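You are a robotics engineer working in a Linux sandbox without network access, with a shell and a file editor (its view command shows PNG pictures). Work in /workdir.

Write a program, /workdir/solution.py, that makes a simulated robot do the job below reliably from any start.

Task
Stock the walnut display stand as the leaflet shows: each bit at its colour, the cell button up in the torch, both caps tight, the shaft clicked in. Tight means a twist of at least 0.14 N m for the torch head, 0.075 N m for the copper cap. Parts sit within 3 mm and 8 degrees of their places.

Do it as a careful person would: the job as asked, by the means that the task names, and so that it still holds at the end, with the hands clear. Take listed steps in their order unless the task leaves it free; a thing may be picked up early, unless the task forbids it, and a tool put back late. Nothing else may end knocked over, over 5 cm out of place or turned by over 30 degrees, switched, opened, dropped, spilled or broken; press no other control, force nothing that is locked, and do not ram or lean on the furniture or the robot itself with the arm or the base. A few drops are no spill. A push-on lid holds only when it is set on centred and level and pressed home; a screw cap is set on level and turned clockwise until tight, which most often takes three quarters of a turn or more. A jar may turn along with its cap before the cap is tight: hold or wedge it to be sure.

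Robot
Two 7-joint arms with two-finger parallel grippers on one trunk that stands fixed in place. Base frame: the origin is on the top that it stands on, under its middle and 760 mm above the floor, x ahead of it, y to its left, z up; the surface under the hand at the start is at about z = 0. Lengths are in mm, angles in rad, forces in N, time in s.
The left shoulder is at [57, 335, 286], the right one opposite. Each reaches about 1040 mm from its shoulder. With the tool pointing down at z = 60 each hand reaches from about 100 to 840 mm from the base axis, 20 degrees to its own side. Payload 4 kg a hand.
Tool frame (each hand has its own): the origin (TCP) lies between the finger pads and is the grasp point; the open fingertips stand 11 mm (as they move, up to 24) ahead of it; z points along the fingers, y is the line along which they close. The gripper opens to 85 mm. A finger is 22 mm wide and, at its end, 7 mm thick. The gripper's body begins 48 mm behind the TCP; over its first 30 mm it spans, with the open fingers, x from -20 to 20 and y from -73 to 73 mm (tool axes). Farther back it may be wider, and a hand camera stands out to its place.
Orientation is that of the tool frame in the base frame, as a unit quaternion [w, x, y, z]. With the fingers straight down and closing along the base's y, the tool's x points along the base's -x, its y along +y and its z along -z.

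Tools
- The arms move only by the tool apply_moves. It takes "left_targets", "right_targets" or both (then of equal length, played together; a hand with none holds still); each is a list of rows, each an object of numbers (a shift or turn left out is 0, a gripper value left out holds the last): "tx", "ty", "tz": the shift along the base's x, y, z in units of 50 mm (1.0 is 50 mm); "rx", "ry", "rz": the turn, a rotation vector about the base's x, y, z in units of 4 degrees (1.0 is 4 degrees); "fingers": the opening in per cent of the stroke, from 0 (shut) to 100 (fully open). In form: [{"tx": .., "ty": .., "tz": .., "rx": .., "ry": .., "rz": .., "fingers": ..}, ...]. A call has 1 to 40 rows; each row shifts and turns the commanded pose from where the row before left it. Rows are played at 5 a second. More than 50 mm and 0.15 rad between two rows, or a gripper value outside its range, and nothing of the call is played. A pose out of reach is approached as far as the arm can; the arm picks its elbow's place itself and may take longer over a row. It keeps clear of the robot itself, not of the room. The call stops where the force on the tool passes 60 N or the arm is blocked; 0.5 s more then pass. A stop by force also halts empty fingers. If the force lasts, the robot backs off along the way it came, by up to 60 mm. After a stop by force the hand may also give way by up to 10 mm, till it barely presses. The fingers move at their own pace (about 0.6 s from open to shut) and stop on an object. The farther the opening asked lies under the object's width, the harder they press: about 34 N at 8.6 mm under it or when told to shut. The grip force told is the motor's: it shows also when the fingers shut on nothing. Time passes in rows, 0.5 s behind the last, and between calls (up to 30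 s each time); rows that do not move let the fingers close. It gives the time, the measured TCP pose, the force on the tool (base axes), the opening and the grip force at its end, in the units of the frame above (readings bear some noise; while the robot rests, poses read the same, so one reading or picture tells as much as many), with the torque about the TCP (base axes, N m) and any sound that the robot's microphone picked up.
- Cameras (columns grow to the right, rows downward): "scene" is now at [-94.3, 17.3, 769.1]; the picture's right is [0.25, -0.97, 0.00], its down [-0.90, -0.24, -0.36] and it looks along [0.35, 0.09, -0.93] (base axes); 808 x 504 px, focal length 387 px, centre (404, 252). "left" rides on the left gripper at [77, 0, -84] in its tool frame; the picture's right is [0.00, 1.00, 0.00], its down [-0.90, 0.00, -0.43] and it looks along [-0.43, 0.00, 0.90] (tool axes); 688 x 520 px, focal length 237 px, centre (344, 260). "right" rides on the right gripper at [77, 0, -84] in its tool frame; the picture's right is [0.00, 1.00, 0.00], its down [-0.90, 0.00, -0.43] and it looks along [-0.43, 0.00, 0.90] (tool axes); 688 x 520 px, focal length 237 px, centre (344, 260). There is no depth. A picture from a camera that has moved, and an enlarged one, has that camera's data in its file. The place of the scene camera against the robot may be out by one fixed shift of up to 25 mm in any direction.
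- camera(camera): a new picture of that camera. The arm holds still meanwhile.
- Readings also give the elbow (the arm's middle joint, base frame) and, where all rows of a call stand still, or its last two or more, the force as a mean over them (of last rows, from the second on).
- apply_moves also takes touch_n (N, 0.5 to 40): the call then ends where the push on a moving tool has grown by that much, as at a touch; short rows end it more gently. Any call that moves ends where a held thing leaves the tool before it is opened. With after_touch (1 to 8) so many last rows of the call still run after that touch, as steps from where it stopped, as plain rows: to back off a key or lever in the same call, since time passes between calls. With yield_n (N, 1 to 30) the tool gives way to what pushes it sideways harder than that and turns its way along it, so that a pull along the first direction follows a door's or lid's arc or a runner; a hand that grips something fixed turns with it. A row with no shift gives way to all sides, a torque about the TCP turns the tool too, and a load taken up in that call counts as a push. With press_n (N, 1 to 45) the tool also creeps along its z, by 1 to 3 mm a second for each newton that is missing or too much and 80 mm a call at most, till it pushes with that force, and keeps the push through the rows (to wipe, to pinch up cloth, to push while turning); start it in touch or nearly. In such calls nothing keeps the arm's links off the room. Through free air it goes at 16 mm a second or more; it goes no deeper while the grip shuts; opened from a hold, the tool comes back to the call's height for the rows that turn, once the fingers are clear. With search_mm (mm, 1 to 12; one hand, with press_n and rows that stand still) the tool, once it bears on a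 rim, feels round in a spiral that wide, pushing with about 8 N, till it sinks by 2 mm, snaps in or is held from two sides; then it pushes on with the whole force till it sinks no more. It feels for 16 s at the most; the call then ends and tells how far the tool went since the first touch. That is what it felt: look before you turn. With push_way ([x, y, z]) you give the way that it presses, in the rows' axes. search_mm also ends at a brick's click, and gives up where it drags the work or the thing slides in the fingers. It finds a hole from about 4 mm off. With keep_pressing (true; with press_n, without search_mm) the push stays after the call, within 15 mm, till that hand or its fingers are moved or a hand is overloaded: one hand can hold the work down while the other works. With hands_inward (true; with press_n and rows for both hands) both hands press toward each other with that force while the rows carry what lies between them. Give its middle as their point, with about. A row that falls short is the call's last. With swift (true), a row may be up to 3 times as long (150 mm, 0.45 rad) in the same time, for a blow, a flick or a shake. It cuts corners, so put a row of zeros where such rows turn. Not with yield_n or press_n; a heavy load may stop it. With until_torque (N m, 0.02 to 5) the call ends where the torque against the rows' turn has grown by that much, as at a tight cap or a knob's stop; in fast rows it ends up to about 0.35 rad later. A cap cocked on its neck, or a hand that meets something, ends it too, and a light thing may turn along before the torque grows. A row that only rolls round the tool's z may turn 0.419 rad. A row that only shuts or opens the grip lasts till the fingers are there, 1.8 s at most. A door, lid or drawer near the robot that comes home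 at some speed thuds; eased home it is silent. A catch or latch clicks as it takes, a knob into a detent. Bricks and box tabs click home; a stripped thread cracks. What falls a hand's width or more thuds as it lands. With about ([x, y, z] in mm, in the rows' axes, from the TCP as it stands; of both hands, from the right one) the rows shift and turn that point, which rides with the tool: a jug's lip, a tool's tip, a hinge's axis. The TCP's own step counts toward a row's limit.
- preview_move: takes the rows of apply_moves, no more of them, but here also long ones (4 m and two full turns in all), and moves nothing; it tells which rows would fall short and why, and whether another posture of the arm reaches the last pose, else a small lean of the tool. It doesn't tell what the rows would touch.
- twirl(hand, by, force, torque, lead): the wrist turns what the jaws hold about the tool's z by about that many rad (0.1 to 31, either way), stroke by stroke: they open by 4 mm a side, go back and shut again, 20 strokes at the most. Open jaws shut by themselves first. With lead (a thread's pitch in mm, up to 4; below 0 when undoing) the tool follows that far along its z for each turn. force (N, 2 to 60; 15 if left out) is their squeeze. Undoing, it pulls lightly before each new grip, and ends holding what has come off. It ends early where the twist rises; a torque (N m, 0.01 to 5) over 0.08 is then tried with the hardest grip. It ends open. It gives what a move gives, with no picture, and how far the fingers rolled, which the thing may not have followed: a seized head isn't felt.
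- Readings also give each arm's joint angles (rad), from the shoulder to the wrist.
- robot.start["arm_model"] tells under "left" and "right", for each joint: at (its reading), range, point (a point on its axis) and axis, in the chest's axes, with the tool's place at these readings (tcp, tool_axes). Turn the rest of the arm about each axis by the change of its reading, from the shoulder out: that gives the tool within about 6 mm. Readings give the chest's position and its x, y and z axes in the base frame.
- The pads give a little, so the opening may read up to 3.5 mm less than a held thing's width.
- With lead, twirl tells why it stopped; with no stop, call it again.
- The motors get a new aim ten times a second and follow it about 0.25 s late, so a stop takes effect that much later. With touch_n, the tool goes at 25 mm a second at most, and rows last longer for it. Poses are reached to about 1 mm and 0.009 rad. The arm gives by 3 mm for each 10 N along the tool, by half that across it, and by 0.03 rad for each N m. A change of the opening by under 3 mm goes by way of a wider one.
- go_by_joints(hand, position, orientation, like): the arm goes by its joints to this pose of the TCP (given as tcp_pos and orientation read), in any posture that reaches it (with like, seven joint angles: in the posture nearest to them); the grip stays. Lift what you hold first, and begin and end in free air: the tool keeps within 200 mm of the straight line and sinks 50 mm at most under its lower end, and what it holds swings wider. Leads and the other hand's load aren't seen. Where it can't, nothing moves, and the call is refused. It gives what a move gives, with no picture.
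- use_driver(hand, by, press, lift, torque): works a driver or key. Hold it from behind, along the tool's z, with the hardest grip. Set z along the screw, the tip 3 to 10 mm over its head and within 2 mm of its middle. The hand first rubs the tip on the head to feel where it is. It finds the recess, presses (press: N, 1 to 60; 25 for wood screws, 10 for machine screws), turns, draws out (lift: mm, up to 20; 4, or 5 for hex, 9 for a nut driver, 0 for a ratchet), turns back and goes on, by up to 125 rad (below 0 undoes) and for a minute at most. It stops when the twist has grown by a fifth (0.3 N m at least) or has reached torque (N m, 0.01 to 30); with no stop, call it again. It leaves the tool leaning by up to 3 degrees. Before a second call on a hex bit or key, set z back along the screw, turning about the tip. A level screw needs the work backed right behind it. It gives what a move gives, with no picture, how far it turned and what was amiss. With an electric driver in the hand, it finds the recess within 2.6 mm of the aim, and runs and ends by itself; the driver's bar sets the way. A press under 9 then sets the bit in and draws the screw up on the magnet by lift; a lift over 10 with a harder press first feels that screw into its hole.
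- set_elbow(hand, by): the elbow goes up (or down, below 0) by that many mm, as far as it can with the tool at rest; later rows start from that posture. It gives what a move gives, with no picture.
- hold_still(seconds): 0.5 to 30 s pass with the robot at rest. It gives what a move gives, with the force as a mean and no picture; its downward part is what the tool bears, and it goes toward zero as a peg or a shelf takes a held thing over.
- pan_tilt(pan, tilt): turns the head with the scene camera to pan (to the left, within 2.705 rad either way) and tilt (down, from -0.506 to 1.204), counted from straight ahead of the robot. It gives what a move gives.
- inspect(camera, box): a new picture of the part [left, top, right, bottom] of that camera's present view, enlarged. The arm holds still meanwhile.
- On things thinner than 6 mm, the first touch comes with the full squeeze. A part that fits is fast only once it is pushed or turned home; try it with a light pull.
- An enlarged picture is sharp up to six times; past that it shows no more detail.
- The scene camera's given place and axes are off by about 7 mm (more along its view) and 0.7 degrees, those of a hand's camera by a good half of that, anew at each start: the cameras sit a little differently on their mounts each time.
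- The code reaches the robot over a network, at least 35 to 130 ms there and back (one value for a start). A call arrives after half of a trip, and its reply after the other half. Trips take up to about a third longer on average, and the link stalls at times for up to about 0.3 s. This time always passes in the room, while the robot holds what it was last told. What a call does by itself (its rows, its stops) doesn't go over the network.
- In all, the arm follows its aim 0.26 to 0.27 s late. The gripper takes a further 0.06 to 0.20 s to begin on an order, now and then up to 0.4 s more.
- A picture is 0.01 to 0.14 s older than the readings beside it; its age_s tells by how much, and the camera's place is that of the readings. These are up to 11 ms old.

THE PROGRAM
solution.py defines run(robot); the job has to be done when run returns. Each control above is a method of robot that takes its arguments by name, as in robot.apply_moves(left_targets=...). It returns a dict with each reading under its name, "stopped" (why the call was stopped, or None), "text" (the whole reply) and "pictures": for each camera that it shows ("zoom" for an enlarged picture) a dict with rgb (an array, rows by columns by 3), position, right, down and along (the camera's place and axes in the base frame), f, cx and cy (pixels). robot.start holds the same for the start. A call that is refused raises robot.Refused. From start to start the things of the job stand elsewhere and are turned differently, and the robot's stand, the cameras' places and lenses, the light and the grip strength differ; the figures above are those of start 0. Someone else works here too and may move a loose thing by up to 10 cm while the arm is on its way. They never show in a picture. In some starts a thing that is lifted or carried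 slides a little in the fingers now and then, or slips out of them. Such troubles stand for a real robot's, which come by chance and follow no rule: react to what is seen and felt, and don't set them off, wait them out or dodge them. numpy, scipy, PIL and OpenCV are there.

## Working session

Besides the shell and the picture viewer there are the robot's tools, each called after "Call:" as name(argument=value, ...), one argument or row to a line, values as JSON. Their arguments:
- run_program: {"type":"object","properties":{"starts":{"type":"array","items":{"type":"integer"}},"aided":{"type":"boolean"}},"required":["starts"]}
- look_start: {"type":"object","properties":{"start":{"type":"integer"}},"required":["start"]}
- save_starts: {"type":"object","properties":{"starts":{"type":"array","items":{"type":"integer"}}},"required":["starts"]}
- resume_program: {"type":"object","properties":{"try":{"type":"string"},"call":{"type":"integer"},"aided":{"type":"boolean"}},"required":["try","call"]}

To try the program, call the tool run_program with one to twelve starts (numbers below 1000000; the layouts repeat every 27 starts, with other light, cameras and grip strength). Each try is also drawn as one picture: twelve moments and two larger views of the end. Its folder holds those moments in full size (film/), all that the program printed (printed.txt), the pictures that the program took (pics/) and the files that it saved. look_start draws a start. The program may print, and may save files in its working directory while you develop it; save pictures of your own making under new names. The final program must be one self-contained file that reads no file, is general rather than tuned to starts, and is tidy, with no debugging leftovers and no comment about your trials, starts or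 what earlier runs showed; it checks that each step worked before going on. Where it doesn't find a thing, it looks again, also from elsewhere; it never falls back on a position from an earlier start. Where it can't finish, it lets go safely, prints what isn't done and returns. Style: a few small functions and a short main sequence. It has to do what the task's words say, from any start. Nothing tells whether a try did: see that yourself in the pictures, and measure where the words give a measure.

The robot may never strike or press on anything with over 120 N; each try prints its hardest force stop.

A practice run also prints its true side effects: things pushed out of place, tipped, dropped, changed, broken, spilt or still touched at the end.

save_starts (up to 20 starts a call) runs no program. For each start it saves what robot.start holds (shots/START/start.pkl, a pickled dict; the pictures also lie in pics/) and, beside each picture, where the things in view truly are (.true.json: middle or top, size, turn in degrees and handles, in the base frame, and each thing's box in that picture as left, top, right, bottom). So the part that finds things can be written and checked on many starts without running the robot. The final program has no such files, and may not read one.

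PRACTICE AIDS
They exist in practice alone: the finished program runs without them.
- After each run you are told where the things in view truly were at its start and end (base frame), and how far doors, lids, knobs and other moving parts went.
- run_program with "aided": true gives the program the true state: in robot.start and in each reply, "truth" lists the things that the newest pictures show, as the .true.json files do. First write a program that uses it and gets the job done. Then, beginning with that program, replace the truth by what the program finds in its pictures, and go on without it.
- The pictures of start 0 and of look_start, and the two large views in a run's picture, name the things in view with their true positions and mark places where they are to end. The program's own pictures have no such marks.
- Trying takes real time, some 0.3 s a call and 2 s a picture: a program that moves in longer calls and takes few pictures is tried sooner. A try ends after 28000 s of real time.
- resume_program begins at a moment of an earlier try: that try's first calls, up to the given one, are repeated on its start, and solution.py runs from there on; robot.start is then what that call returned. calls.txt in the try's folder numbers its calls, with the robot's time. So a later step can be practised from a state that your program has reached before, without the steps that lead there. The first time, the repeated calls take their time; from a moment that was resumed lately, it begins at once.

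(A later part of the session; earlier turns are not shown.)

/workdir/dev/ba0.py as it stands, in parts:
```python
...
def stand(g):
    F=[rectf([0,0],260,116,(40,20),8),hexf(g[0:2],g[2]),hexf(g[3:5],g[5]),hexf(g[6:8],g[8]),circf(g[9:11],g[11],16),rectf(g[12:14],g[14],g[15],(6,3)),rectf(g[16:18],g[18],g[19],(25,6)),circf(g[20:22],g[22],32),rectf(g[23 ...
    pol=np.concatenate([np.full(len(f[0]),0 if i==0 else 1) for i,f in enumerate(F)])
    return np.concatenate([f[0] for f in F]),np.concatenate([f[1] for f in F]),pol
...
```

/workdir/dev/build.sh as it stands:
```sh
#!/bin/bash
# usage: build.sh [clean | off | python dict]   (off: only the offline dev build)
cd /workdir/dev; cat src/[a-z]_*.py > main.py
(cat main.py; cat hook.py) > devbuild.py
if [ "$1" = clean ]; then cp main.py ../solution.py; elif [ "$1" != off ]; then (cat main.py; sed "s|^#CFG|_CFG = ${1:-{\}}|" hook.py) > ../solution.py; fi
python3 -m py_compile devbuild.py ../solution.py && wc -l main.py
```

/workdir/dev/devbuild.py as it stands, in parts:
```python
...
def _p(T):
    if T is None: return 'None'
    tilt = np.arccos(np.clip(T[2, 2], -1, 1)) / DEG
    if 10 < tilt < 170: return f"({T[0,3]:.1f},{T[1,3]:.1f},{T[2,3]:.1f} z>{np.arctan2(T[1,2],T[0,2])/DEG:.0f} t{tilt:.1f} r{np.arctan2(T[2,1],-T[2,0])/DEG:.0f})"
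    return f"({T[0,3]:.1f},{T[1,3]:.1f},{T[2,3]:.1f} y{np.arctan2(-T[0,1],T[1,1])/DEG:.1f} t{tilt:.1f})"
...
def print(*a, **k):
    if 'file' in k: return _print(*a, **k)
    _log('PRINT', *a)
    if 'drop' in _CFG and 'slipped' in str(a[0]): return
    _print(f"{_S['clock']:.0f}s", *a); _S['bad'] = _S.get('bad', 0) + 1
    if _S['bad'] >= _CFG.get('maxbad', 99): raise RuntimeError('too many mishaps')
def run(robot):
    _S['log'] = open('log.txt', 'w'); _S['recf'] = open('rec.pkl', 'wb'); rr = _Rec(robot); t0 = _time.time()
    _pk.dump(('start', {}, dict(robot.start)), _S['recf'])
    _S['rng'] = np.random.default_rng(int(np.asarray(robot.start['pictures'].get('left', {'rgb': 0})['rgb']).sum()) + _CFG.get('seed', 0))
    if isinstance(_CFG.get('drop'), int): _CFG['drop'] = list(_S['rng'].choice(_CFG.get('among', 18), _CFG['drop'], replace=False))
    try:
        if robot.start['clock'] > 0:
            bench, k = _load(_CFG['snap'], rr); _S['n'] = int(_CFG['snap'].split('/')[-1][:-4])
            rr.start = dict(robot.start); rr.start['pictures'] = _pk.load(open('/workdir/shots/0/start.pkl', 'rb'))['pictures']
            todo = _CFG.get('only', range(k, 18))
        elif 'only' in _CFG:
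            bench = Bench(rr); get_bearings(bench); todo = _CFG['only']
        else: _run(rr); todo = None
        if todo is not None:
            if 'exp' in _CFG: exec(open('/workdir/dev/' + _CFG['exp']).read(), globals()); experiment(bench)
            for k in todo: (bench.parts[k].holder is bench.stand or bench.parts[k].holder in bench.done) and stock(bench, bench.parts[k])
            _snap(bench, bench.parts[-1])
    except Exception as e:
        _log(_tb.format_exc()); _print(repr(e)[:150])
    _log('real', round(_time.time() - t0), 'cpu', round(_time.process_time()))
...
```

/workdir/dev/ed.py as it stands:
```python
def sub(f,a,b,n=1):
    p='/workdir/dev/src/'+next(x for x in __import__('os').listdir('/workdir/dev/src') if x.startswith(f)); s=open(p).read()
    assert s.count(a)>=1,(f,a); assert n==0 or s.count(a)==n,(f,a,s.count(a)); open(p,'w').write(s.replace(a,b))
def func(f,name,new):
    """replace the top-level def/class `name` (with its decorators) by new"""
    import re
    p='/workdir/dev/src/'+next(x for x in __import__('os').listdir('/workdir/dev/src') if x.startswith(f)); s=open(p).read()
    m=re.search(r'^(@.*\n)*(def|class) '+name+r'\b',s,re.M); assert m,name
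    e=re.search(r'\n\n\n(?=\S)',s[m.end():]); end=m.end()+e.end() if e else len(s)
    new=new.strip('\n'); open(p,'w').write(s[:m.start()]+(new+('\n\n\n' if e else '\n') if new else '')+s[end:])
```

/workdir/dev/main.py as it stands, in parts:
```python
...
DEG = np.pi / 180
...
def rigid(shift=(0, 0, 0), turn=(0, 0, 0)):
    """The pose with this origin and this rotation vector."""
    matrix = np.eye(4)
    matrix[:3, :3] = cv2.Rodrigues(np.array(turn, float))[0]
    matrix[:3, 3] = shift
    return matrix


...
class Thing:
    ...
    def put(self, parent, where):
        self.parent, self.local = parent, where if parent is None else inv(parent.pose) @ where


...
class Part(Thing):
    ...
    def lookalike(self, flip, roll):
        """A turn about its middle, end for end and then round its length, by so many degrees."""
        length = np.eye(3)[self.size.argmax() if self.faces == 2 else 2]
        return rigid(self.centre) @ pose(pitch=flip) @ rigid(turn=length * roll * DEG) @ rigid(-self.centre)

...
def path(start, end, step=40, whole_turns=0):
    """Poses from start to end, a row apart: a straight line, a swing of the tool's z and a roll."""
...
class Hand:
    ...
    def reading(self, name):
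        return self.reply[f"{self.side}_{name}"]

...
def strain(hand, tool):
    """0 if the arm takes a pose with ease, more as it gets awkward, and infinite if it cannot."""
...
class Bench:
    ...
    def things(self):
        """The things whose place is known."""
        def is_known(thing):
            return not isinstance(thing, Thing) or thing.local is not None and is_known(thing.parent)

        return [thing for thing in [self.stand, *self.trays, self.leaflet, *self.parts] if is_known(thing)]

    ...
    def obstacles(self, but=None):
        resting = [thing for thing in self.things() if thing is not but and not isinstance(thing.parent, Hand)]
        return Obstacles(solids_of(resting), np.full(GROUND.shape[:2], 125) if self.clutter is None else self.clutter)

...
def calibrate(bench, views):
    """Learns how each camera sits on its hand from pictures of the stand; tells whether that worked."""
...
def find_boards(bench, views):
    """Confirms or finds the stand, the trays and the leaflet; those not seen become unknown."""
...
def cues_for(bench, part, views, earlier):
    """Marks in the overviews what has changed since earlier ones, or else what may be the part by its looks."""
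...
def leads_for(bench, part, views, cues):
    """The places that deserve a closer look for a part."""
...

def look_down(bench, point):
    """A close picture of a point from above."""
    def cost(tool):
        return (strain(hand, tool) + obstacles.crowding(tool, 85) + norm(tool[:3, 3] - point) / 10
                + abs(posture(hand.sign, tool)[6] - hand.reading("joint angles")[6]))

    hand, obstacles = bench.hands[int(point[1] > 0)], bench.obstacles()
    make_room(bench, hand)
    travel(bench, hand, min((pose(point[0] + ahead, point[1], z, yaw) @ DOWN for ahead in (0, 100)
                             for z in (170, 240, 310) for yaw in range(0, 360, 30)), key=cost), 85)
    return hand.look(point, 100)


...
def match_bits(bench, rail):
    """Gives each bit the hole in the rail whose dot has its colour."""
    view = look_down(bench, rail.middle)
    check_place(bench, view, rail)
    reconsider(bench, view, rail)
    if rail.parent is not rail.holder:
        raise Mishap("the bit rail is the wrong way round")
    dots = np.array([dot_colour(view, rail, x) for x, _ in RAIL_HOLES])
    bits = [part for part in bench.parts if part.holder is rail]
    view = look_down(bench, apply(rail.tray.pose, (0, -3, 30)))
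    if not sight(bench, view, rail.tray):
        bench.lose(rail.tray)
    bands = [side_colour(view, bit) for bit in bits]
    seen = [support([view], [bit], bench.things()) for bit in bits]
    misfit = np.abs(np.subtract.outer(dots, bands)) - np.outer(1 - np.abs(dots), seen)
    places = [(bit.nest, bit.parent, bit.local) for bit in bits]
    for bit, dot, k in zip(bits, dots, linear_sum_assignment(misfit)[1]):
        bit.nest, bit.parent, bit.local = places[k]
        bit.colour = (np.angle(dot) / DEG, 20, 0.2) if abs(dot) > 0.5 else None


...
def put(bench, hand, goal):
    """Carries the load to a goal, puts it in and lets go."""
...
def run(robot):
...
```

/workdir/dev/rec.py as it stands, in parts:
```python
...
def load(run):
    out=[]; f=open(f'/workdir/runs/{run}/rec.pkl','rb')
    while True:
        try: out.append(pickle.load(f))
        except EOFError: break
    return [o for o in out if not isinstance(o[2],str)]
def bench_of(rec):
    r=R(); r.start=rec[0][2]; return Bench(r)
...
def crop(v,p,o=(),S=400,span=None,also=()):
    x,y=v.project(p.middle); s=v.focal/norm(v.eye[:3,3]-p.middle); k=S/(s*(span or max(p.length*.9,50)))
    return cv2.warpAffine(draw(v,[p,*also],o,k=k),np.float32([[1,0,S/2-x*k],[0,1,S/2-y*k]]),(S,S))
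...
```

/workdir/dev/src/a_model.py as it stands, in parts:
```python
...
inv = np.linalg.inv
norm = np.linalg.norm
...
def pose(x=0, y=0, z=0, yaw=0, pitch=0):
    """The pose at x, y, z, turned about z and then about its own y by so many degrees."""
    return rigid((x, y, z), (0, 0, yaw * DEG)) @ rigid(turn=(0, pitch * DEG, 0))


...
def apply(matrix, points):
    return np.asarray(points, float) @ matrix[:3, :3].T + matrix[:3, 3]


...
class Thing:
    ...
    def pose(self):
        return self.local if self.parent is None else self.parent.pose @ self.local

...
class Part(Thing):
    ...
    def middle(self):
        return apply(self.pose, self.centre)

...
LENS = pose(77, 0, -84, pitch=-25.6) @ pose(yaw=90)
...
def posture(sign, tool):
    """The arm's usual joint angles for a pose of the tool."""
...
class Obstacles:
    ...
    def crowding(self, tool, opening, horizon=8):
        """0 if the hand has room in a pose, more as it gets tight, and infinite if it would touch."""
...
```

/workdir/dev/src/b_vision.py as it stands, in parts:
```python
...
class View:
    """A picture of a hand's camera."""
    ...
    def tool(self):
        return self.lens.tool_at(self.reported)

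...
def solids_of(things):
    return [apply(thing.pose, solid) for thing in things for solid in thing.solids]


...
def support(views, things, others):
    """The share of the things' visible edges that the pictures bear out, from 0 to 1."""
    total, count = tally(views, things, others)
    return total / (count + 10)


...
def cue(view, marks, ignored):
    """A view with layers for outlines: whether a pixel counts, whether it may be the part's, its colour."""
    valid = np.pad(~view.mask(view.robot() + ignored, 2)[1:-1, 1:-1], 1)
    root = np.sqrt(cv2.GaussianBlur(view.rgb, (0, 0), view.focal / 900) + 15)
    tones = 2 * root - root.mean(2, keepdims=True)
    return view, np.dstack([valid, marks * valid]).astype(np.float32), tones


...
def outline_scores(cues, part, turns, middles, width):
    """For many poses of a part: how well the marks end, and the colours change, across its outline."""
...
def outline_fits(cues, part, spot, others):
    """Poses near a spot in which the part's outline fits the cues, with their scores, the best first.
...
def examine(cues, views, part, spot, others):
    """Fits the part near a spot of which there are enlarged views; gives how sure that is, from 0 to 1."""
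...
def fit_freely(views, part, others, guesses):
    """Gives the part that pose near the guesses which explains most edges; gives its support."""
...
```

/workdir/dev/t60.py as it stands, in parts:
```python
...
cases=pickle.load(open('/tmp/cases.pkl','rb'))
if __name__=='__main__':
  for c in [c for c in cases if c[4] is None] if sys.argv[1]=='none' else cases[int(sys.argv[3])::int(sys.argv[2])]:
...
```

View /workdir/runs/042_start221/film.png

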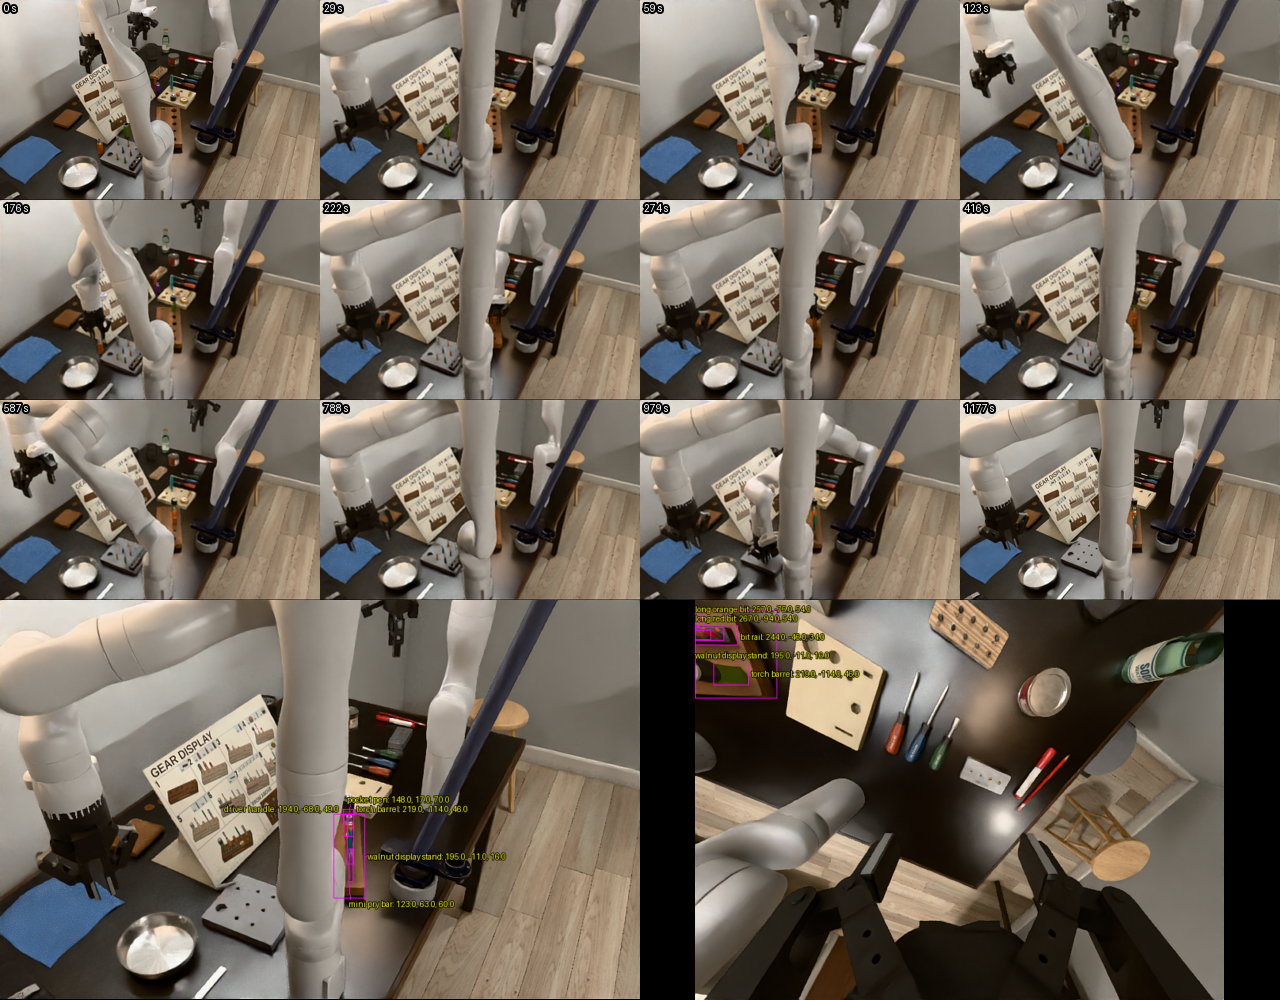

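```bash
cd /workdir/dev; cat > t74.py <<'E'
import sys,cv2,numpy as np,glob,os
out,cols=sys.argv[1],int(sys.argv[2]); ims=[]
for a in sys.argv[3:]:
    r,ns=a.split(':'); fs={int(os.path.basename(f)[:3]):f for f in glob.glob(f'/workdir/runs/{r.replace("s","_start")}/pics/*zoom.png')}
    for n in ns.split(','):
        k=min(fs,key=lambda k:abs(k-int(n))); im=cv2.imread(fs[k]); cv2.putText(im,f'{r}:{k}',(5,20),0,.6,(255,255,255),2); ims.append(im)
while len(ims)%cols: ims.append(ims[0]*0)
m=np.vstack([np.hstack(ims[i:i+cols]) for i in range(0,len(ims),cols)])
k=min(1,2000/m.shape[1]); cv2.imwrite(out,cv2.resize(m,None,fx=k,fy=k,interpolation=cv2.INTER_AREA))
E
ls ../runs/042_start215/pics | grep png | sed -n '52,64p' | tr '\n' ' '; python3 t74.py /tmp/m.png 2 042s215:255,259; cat ../runs/042_start221/printed.txt; awk '{printf "%s:%s:%s ", $1,int($2),substr($4,1,4)}' <(sed -n '170,265p' ../runs/042_start221/calls.txt); grep -n "def colours" -A8 src/b_vision.py; cat ../runs/042_start215/pics/259_zoom.json
```

```text
258_zoom.png 265_zoom.png 270_zoom.png 275_zoom.png 282_zoom.png 290_zoom.png 293_zoom.png 298_zoom.png 303_zoom.png 311_zoom.png 316_zoom.png 322_zoom.png 332_zoom.png extension shaft: the extension shaft slipped out of the fingers
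Not seen so far: extension shaft
Not seen so far: extension shaft
Not seen so far: extension shaft
token: the token slipped out of the fingers
Not done: extension shaft
170:407:appl 171:408:appl 172:409:appl 173:411:appl 174:412:insp 175:414:appl 176:416:appl 177:416:appl 178:418:appl 179:419:appl 180:420:appl 181:422:appl 182:423:appl 183:423:insp 184:427:appl 185:428:appl 186:430:appl 187:497:twir 188:520:twir 189:522:appl 190:523:appl 191:524:insp 192:528:appl 193:528:prev 194:528:prev 195:533:appl 196:533:prev 197:533:insp 198:535:appl 199:538:appl 200:539:appl 201:540:appl 202:542:appl 203:544:appl 204:548:appl 205:549:insp 206:549:insp 207:551:appl 208:555:appl 209:555:insp 210:555:insp 211:557:appl 212:558:appl 213:563:go_b 214:563:insp 215:563:insp 216:582:go_b 217:583:insp 218:583:insp 219:583:insp 220:586:appl 221:590:appl 222:590:insp 223:590:insp 224:595:go_b 225:600:go_b 226:600:insp 227:600:insp 228:600:insp 229:600:insp 230:600:insp 231:613:appl 232:616:appl 233:616:insp 234:619:appl 235:621:appl 236:621:insp 237:622:insp 238:626:go_b 239:631:go_b 240:631:insp 241:631:insp 242:642:appl 243:644:appl 244:653:appl 245:654:appl 246:654:insp 247:654:insp 248:664:appl 249:665:appl 250:675:appl 251:676:appl 252:677:insp 253:677:insp 254:680:appl 255:683:appl 256:683:insp 257:683:insp 258:703:insp 259:703:insp 260:703:insp 261:704:insp 262:704:insp 263:707:appl 264:710:appl 265:710:insp 393:def colours(view):
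394-    """Hue in degrees, saturation and value of each pixel; dark pixels count as pale."""
395-    return cv2.cvtColor((view.rgb * view.lens.gains + 30).astype(np.float32) / 255, cv2.COLOR_RGB2HSV)
396-
397-
398-def likeness(view, colour):
399-    """How much each pixel is of a colour, from 0 to 1."""
400-    hue, leeway, least = colour
401-    hues, saturations, _ = cv2.split(colours(view))cat: ../runs/042_start215/pics/259_zoom.json: No such file or directory
```

View /tmp/m.png

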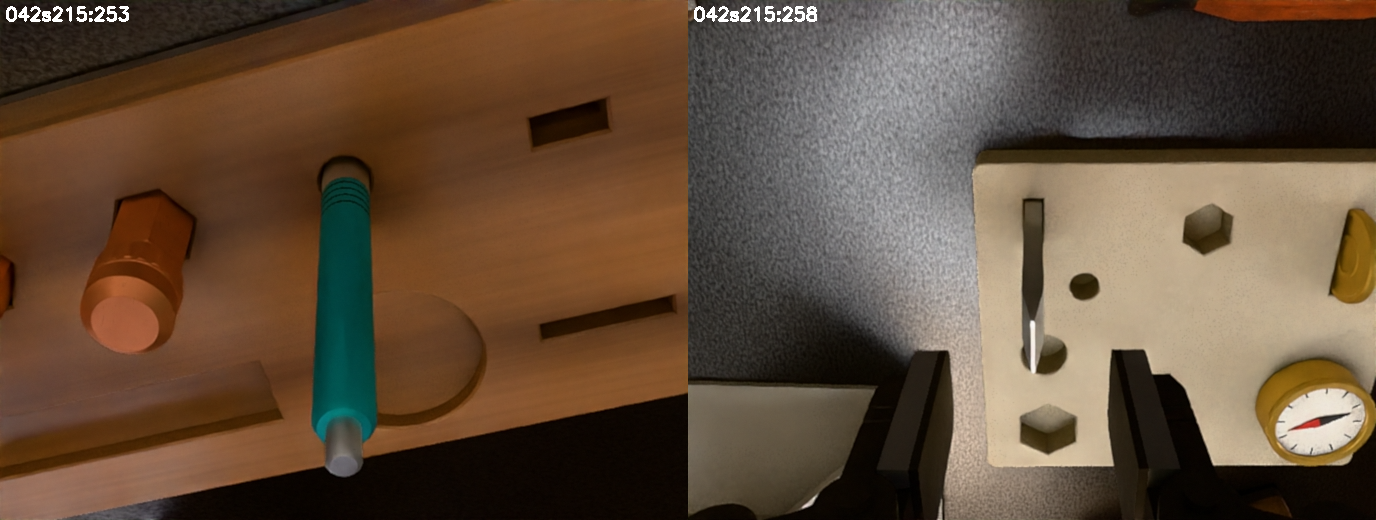

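```bash
cd /workdir/dev; python3 t74.py /tmp/m.png 2 042s215:293,298; ls ../runs/042_start221/pics | grep png | cut -c1-3 | sed -n '44,80p' | tr '\n' ' '; python3 - <<'E'
import glob,os,subprocess
calls=[l.split() for l in open('/workdir/runs/042_start221/calls.txt') if 'inspect' in l]
fs=sorted(int(os.path.basename(f)[:3]) for f in glob.glob('/workdir/runs/042_start221/pics/*zoom.png'))
m={int(c[0]):f for c,f in zip(calls,fs)}; print(len(calls),len(fs))
subprocess.run(['python3','t74.py','/tmp/n.png','3','042s221:'+','.join(str(m[k]) for k in (205,206,214,215,217,218,219,222,226))])
E
cat ../runs/042_start215/pics/298_zoom.json
```

```text
138 145 151 156 163 169 181 191 196 202 212 222 228 236 237 241 242 246 247 249 250 251 255 256 259 260 261 262 263 266 270 271 274 275 281 282 287 140 140
{"position": [275.1, 280.2, 255.4], "right": [0.0049, 1.0, 0.0007], "down": [0.9046, -0.0047, 0.4263], "along": [0.4263, -0.0013, -0.9046], "f": 652.0, "cx": 344.0, "cy": 665.8, "age_s": 0.043}
```

View /tmp/m.png

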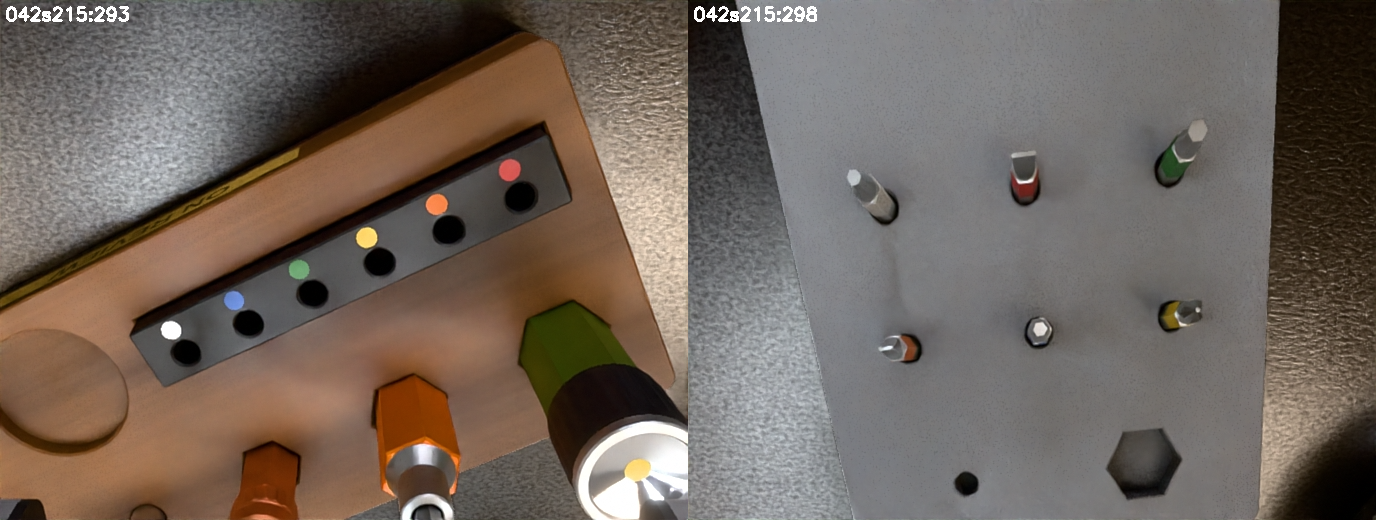

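View /tmp/n.png

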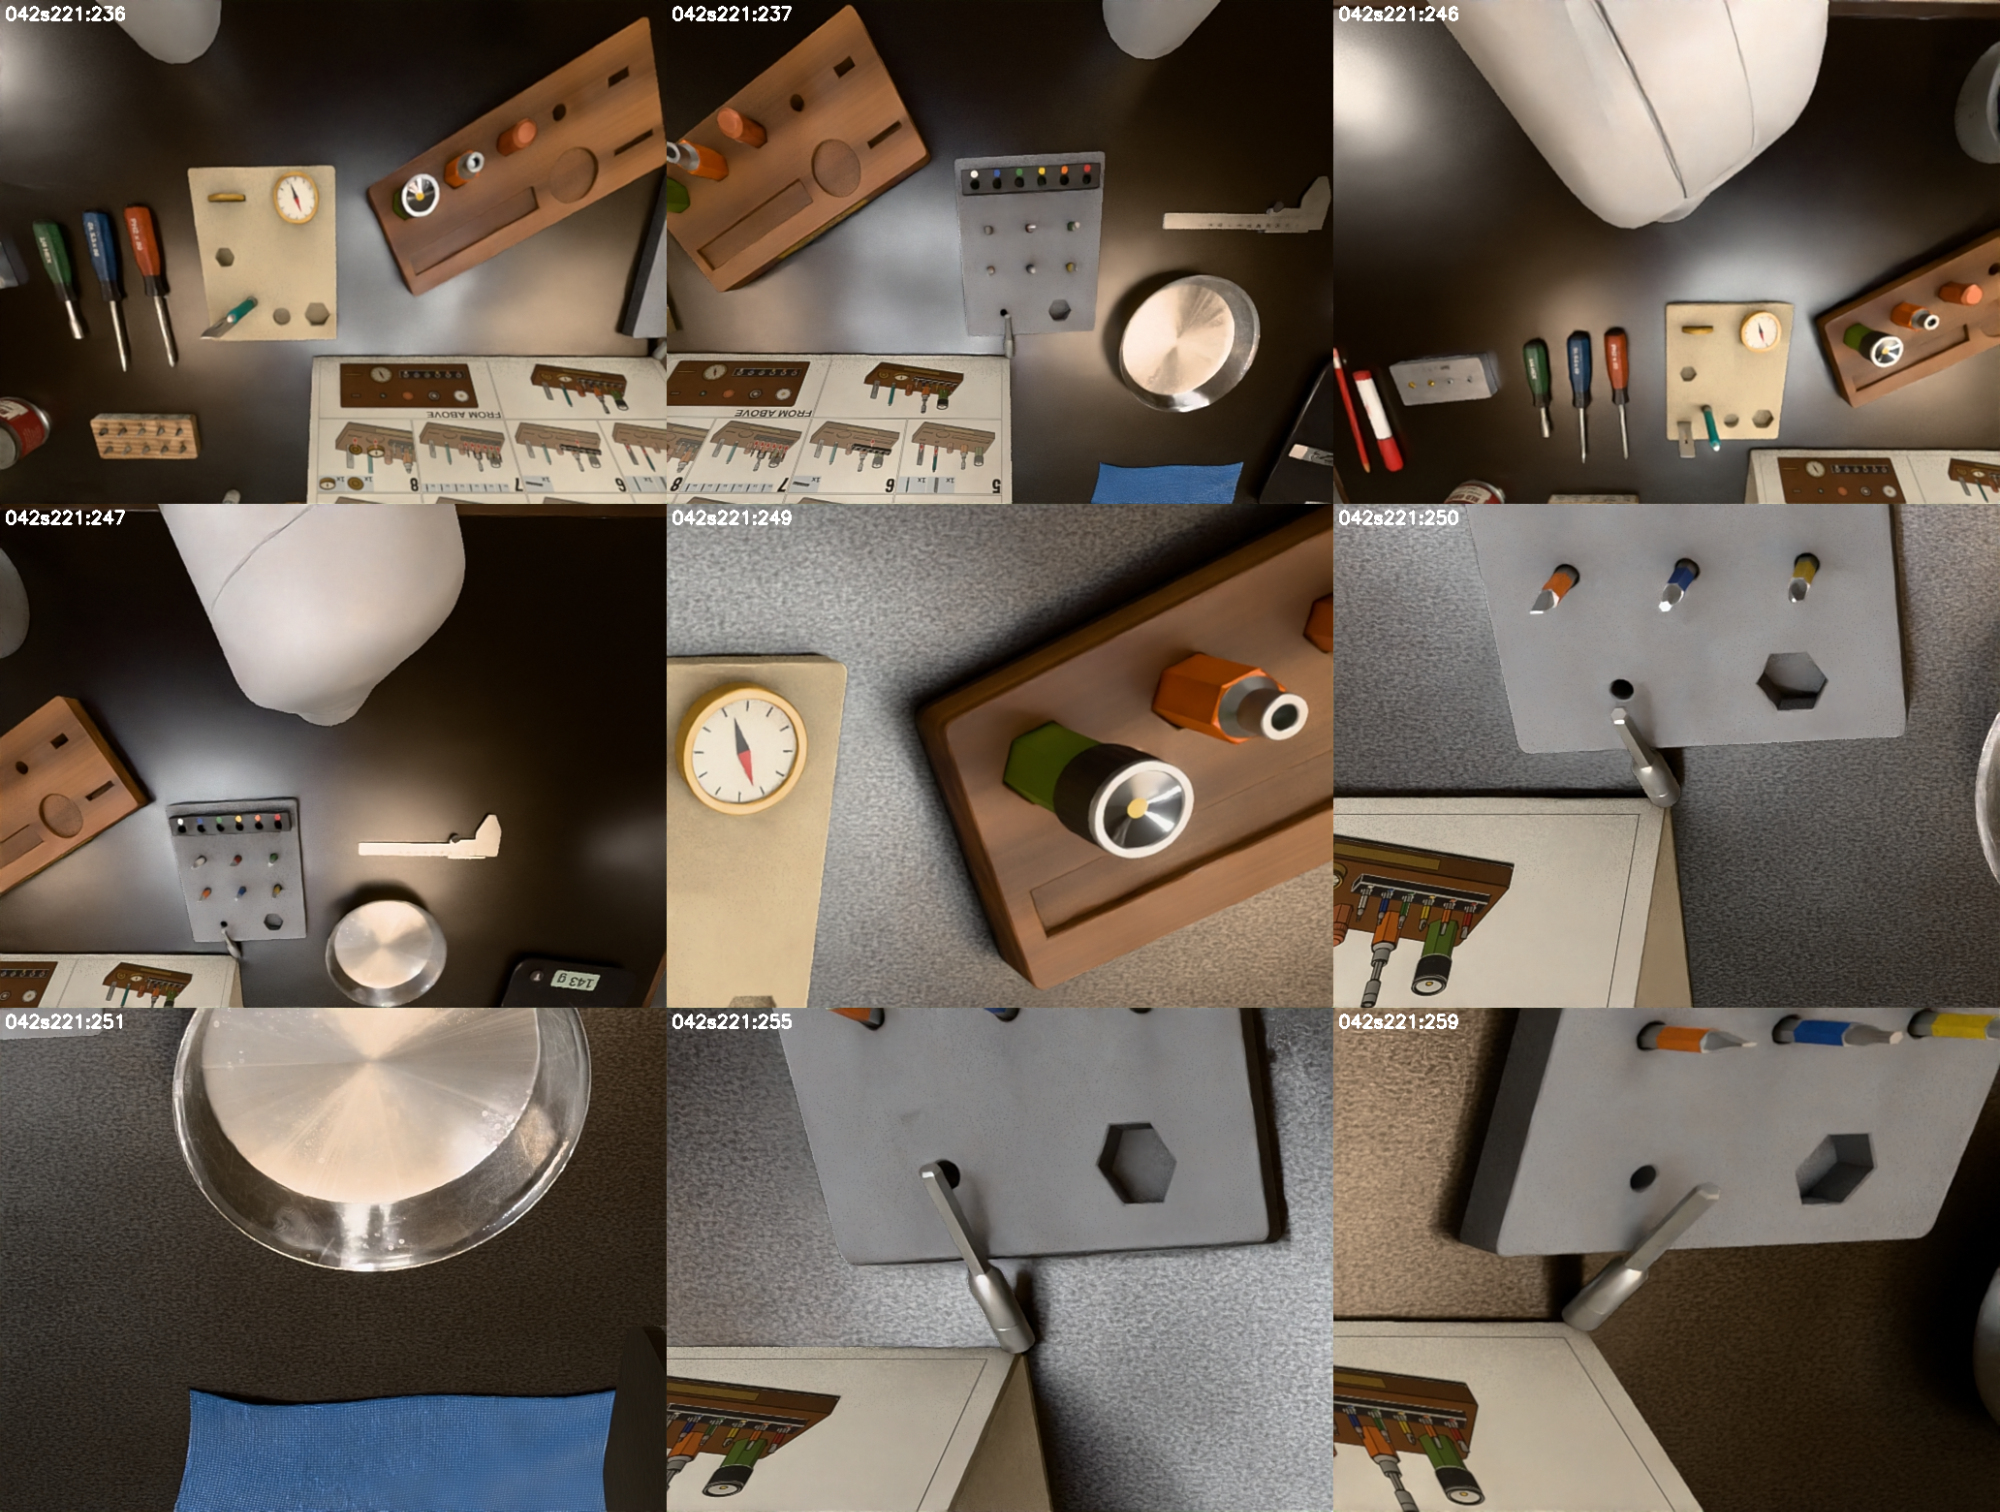

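```bash
cd /workdir/dev; python3 - <<'E'
from ed import *
sub('e','''def look_down(bench, point):
    """A close picture of a point from above."""
    def cost(tool):
        return (strain(hand, tool) + obstacles.crowding(tool, 85) + norm(tool[:3, 3] - point) / 10
                + abs(posture(hand.sign, tool)[6] - hand.reading("joint angles")[6]))
''','''def look_down(bench, point, aslant=()):
    """A close picture of a point from above; parts that are to be seen aslant show their sides in it."""
    def cost(tool):
        nearest = min([65] + [norm((tool @ LENS)[:2, 3] - part.middle[:2]) for part in aslant])
        return (strain(hand, tool) + obstacles.crowding(tool, 85) + norm(tool[:3, 3] - point) / 10
                + abs(posture(hand.sign, tool)[6] - hand.reading("joint angles")[6]) + (65 - nearest) ** 2 / 50)
''')
sub('e','''look_down(bench, apply(rail.tray.pose, (0, -3, 30)))''','''look_down(bench, apply(rail.tray.pose, (0, -3, 30)), aslant=bits)''')
E
./build.sh off; grep -n "class Lens" -A32 src/*.py | cut -d- -f3- ; grep -n "def fit_freely" -A22 src/b_vision.py | cut -d- -f2-; grep -n "def tally" -A26 src/b_vision.py | cut -d- -f2-; grep -n -i "shaft" -A3 src/a_model.py | cut -c1-150; ls ../runs/042_start221/pics | grep zoom.png | cut -c1-3 | head -14 | tr '\n' ' '
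cat > t75.py <<'E'
from rec import *
from rec import _p
import json,glob,os
D='/workdir/runs/042_start221/pics/'
b=bench_of([(0,0,pickle.load(open('/workdir/shots/0/start.pkl','rb')))])
for h in b.hands: h.lens.tool_at=functools.partial(lambda r: r@inv(LENS))
fs=sorted(int(os.path.basename(f)[:3]) for f in glob.glob(D+'*zoom.png'))
def V(n,k):
    p=json.load(open(D+'%03d_zoom.json'%n)); p['rgb']=cv2.imread(D+'%03d_zoom.png'%n)[...,::-1].copy(); return View(p,b.hands[k].lens,85)
first=[V(n,i%2) for i,n in enumerate(fs[:6])]; cl=[[V(n,0) for n in fs[6:9]],[V(n,1) for n in fs[9:12]]]
import rec as RR
if os.path.exists('/tmp/cal.pkl'):
    for t,l in zip([b.hands[0].lens,b.hands[1].lens,b.stand,*b.trays,b.leaflet],pickle.load(open('/tmp/cal.pkl','rb'))): t.local=l
else:
    RR.close_views=lambda bench,hand: cl[bench.hands.index(hand)]
    print('cal',calibrate(b,first),_p(b.stand.pose)); find_boards(b,first)
    pickle.dump([t.local for t in [b.hands[0].lens,b.hands[1].lens,b.stand,*b.trays,b.leaflet]],open('/tmp/cal.pkl','wb'))
b.first_views=first; b.first_solids=solids_of(b.parts[4:])
for p in b.parts[:6]: p.parent,p.local=p.holder,pose(*p.seat)
p=b.parts[6]; p.last=p.middle; p.parent=p.local=None; o=b.things()
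views=[V(n,i%2) for i,n in enumerate((236,237,241,242,246,247))]; close=[V(n,1) for n in (250,255,259)]
if __name__=='__main__':
    cues=cues_for(b,p,views,first); L=leads_for(b,p,views,cues); print(L)
    s=min(L,key=lambda s:norm(s-p.last)); t=time.time()
    sc=examine(cues,close,p,s,o); print(sc,support(close,[p],o),_p(p.pose),p.middle,time.time()-t, 'then/now',support(first,[p],o),support(views,[p],o))
    cv2.imwrite('/tmp/m.png',np.hstack([crop(v,p,o,500,110) for v in close])[...,::-1])
E
sed -i 's/span or max(p.length\*.9,50)/span or 80/' rec.py; timeout 100 python3 t75.py 2>&1 | tail
```

```text
2196 main.py
src/a_model.py:163:class Lens(Thing):
    """A hand's camera, with its true pose in the tool frame.

    The pose that comes with a picture is steady but biased; the tool's reading is true but noisy.
    """
    gains: np.ndarray = 1.0                      # what makes white look white
    biases: list = field(default_factory=list)
    unbias: np.ndarray = None

    def compare(self, reported, tool):
        eye = tool @ LENS
        self.biases.append([*(reported - eye)[:3, 3], *turn_of(reported @ inv(eye))])
        self.unbias = rigid(*-np.mean(self.biases, axis=0).reshape(2, 3))

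    def tool_at(self, reported):
        eye = self.unbias @ reported
        eye[:3, 3] = reported[:3, 3] + self.unbias[:3, 3]
        return eye @ inv(LENS)


def board(name, length, width, height, holes):
    lines = [level(oblong(length, width), height)]
    return Thing(name, [prism(oblong(length, width), 0, height)], lines,
                 [level(outline, height - 0.4, x, y) for outline, x, y in holes])


def make_leaflet():
    """A sheet that leans back from its foot; steps stand in for its bulk."""
    edges = 150 * np.linspace(0, 1, 13) ** 1.3
    steps = [prism(oblong(425, 200 - y) + [0, 99 + y / 2], 0, 1.8 * back) for y, back in itertools.pairwise(edges)]
    sheet = apply(rigid(turn=(61 * DEG, 0, 0)), level(oblong(420, 304), 0, 0, 152))
    return Thing("leaflet", steps, holes=[sheet[::-1]])

552:def fit_freely(views, part, others, guesses):
    """Gives the part that pose near the guesses which explains most edges; gives its support."""
    def fit(guess, reaches, floor):
        part.put(None, guess)
        axes = part.pose @ rigid(part.centre)
        adjust([(view, part) for view in views], [(part, axes, (2, 2, 2, 4, 4, 8))], others, reaches)
        total, count = tally(views, [part], others)
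        sunk = max(floor - part.heights.min() - 1.5, 0)
        return total - (0.3 + 0.04 * sunk) * count, part.pose, floor

    fits = []
    for guess, roll in itertools.product(guesses, {24: (0,), 6: (0, 20, 40), 2: (0, 90, 180, 270)}[part.faces]):
        guess = guess @ part.lookalike(0, roll)
        corners = apply(guess, part.corners)
        floor = min(corners[:, 2].min(), floor_under(corners, board_solids(others)).max())
        fits.append(fit(guess, (2, 1.2), max(floor, 0)))
    fits = [fit(where, (1.2, 0.8), floor) for _, where, floor in sorted(fits, key=lambda fit: -fit[0])[:3]]
    part.local = max(fits, key=lambda fit: fit[0])[1]
    return support(views, [part], others)


def bare(view, things):
    """The pixels that show known things, or the plain table that they stand on."""
220:def tally(views, things, others):
    """How many points on the things' visible edges the pictures bear out, and how many there are."""
    total = count = 0
    for view, thing in itertools.product(views, things):
        match = Match(view, thing, others, 1.5)
        if len(match.points):
            total += np.sum(match.clarity / (1 + (match.errors() * match.scale / (1 + 0.3 * match.scale)) ** 4))
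        count += match.count
    return total, count


def support(views, things, others):
    """The share of the things' visible edges that the pictures bear out, from 0 to 1."""
    total, count = tally(views, things, others)
    return total / (count + 10)


def hunt(views, thing, others, shifts, yaws=(0,)):
    """Gives a thing that one of the shifts and turns at which the pictures show most of its edges."""
    start, centre = thing.pose, rigid(apply(thing.pose, thing.solids[0].mean(0)))
    grain, fits = np.sort(norm(shifts - shifts[0], axis=1))[1], []
    for yaw in yaws:
        thing.put(thing.parent, centre @ pose(yaw=yaw) @ inv(centre) @ start)
        votes, count = -norm(shifts, axis=1) / 100, 10
        for view in views:
            points, directions, is_hole = visible_edges(view, thing, others)
            if len(points):
244:    shaft = Part("extension shaft", [prism(ring(6), 36, 62), prism(hexagon(6.35), 0.6, 36)],
245-                 tray=grey, nest=(30, 60, 5), holder=handle, seat=(0, 0, 63.5), depth=13.5,
246-                 turns=6, holds=(38, 44), clicks=True)
247-    pen = Part("pen", [prism(ring(5.5), 29, 111), prism(ring(5.5), 2, 29), prism(ring(3), 111, 119)],
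--
269:    return [barrel, handle, capsule, cell, cap, head, shaft, pen, bar, rail, *bits, compass, token]
270-
271-
272-# ---------------------------------------------------------------- the robot's body
003 004 008 009 013 014 025 029 033 038 041 045 051 052 cal True (195.4,-11.9,0.0 y118.5 t0.0)
[array([352.44, 212.47,  18.31]), array([197.12, 287.73,  55.29]), array([418.7 , 389.93,  62.59])]
0.31441548614867715 0.2725430160595613 (380.4,216.1,3.1 z>-171 t63.9 r-31) [352.92 211.91  16.74] 1.3876416683197021 then/now 0.09310332929515959 0.18834594472791683
```

View /tmp/m.png

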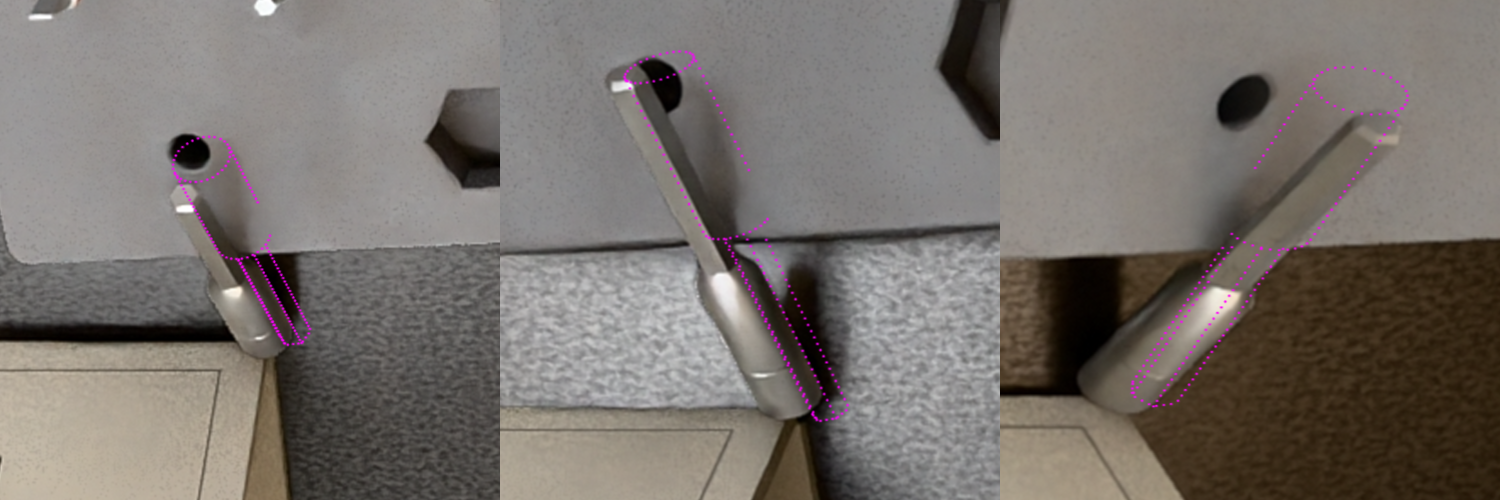

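```bash
cd /workdir/dev; cat > t76.py <<'E'
from t75 import *
from rec import _p
cues=cues_for(b,p,views,first); s=np.array([352.44,212.47,18.31])
parts=solids_of(t for t in o if isinstance(t,Part))
fits=outline_fits(cues+[cue(v,0,parts) for v in close],p,s,o)
for sc,w in fits[:6]: print(round(sc,2),_p(w))
print('close only')
f2=outline_fits([cue(v,0,parts) for v in close],p,s,o)
for sc,w in f2[:6]: print(round(sc,2),_p(w))
examine(cues,close,p,s,o); w0=p.pose
def osc(): return outline_scores(cues,p,p.pose[None,:3,:3],p.middle[None],1.2)[0]
for seed in range(4):
    r=np.random.default_rng(seed); t=time.time(); p.put(None,w0)
    for rnd in range(2):
        w=p.pose
        g=[w]+[w@p.lookalike(180*(k%2),0)@rigid(p.centre)@rigid(r.normal(0,3,3),r.normal(0,6*DEG,3))@rigid(-p.centre) for k in range(12)]
        sc=fit_freely(close,p,o,g); print(seed,rnd,round(sc,2),round(osc(),2),_p(p.pose),round(time.time()-t,1))
print(support(first,[p],o),support(views,[p],o))
cv2.imwrite('/tmp/m.png',np.hstack([crop(v,p,o,500,110) for v in close])[...,::-1])
E
timeout 100 python3 t76.py 2>&1 | tail -30; grep -n "def refit_loose" -A16 src/b_vision.py | cut -d- -f2-
```

```text
0.32 (376.8,215.4,2.4 z>-179 t50.1 r-120)
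0.31 (377.9,215.9,2.6 z>-175 t54.3 r-120)
0.31 (377.0,215.7,3.0 z>-178 t50.5 r-132)
0.3 (380.0,215.5,2.9 z>-172 t63.3 r-21)
0.29 (338.0,221.1,57.1 z>-13 t150.9 r-41)
0.28 (329.2,212.8,47.3 z>3 t133.9 r14)
close only
0.22 (340.6,224.2,61.1 z>-25 t154.6 r96)
0.21 (332.0,222.3,64.2 z>-10 t147.0 r55)
0.2 (324.3,205.2,26.9 z>4 t110.1 r142)
0.2 (422.6,214.3,6.0 z>-179 t90.0 r-169)
0.2 (358.1,213.3,6.0 z>4 t90.0 r101)
0.2 (352.1,202.9,4.3 z>126 t26.4 r-70)
0 0 0.28 0.1 (378.8,220.0,2.5 z>-176 t53.5 r-111) 1.2
0 1 0.28 0.09 (378.3,219.8,2.2 z>-177 t52.6 r-114) 2.4
1 0 0.29 0.18 (380.5,207.3,5.3 z>-179 t51.4 r-102) 1.1
1 1 0.42 0.24 (329.8,208.8,45.3 z>2 t128.6 r-94) 2.2
2 0 0.28 0.33 (375.6,214.8,1.5 z>-180 t48.3 r-98) 1.1
2 1 0.29 0.29 (377.0,214.6,2.6 z>-177 t55.3 r-89) 2.2
3 0 0.28 0.33 (375.6,214.8,1.5 z>-180 t48.3 r-98) 1.0
3 1 0.28 0.33 (375.1,214.6,1.7 z>180 t48.0 r-97) 2.1
0.08426058380638816 0.20665785480063475
273:def refit_loose(view, part, others):
    """The same for a loose part, which is also tried end for end and rolled over."""
    start, lowest, fits = part.pose, part.heights.min(), []
    rolls = (0, 90, 180, 270) if part.faces == 2 else (0, 30) if part.faces == 6 and abs(start[2, 2]) < 0.5 else (0,)
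    for flip, roll in itertools.product((0, 180), rolls):
        part.local = start @ part.lookalike(flip, roll)
        part.local = raised(part.local, lowest - part.heights.min())
        score = refit([view], part, others, 7)
        total, count = tally([view], [part], others)
        doubt = 1.6 if fits and score < 0.45 else 1.07 if flip or roll > 30 else 1
        fits.append(((total - 0.15 * count) / doubt, score, part.local))
    _, score, part.local = max(fits, key=lambda fit: fit[0])
    return score


def fit_load(view, part, others, may_slide):
    """Fits a held part that may have swung a little, or slid down, between the pads; gives its support."""
```

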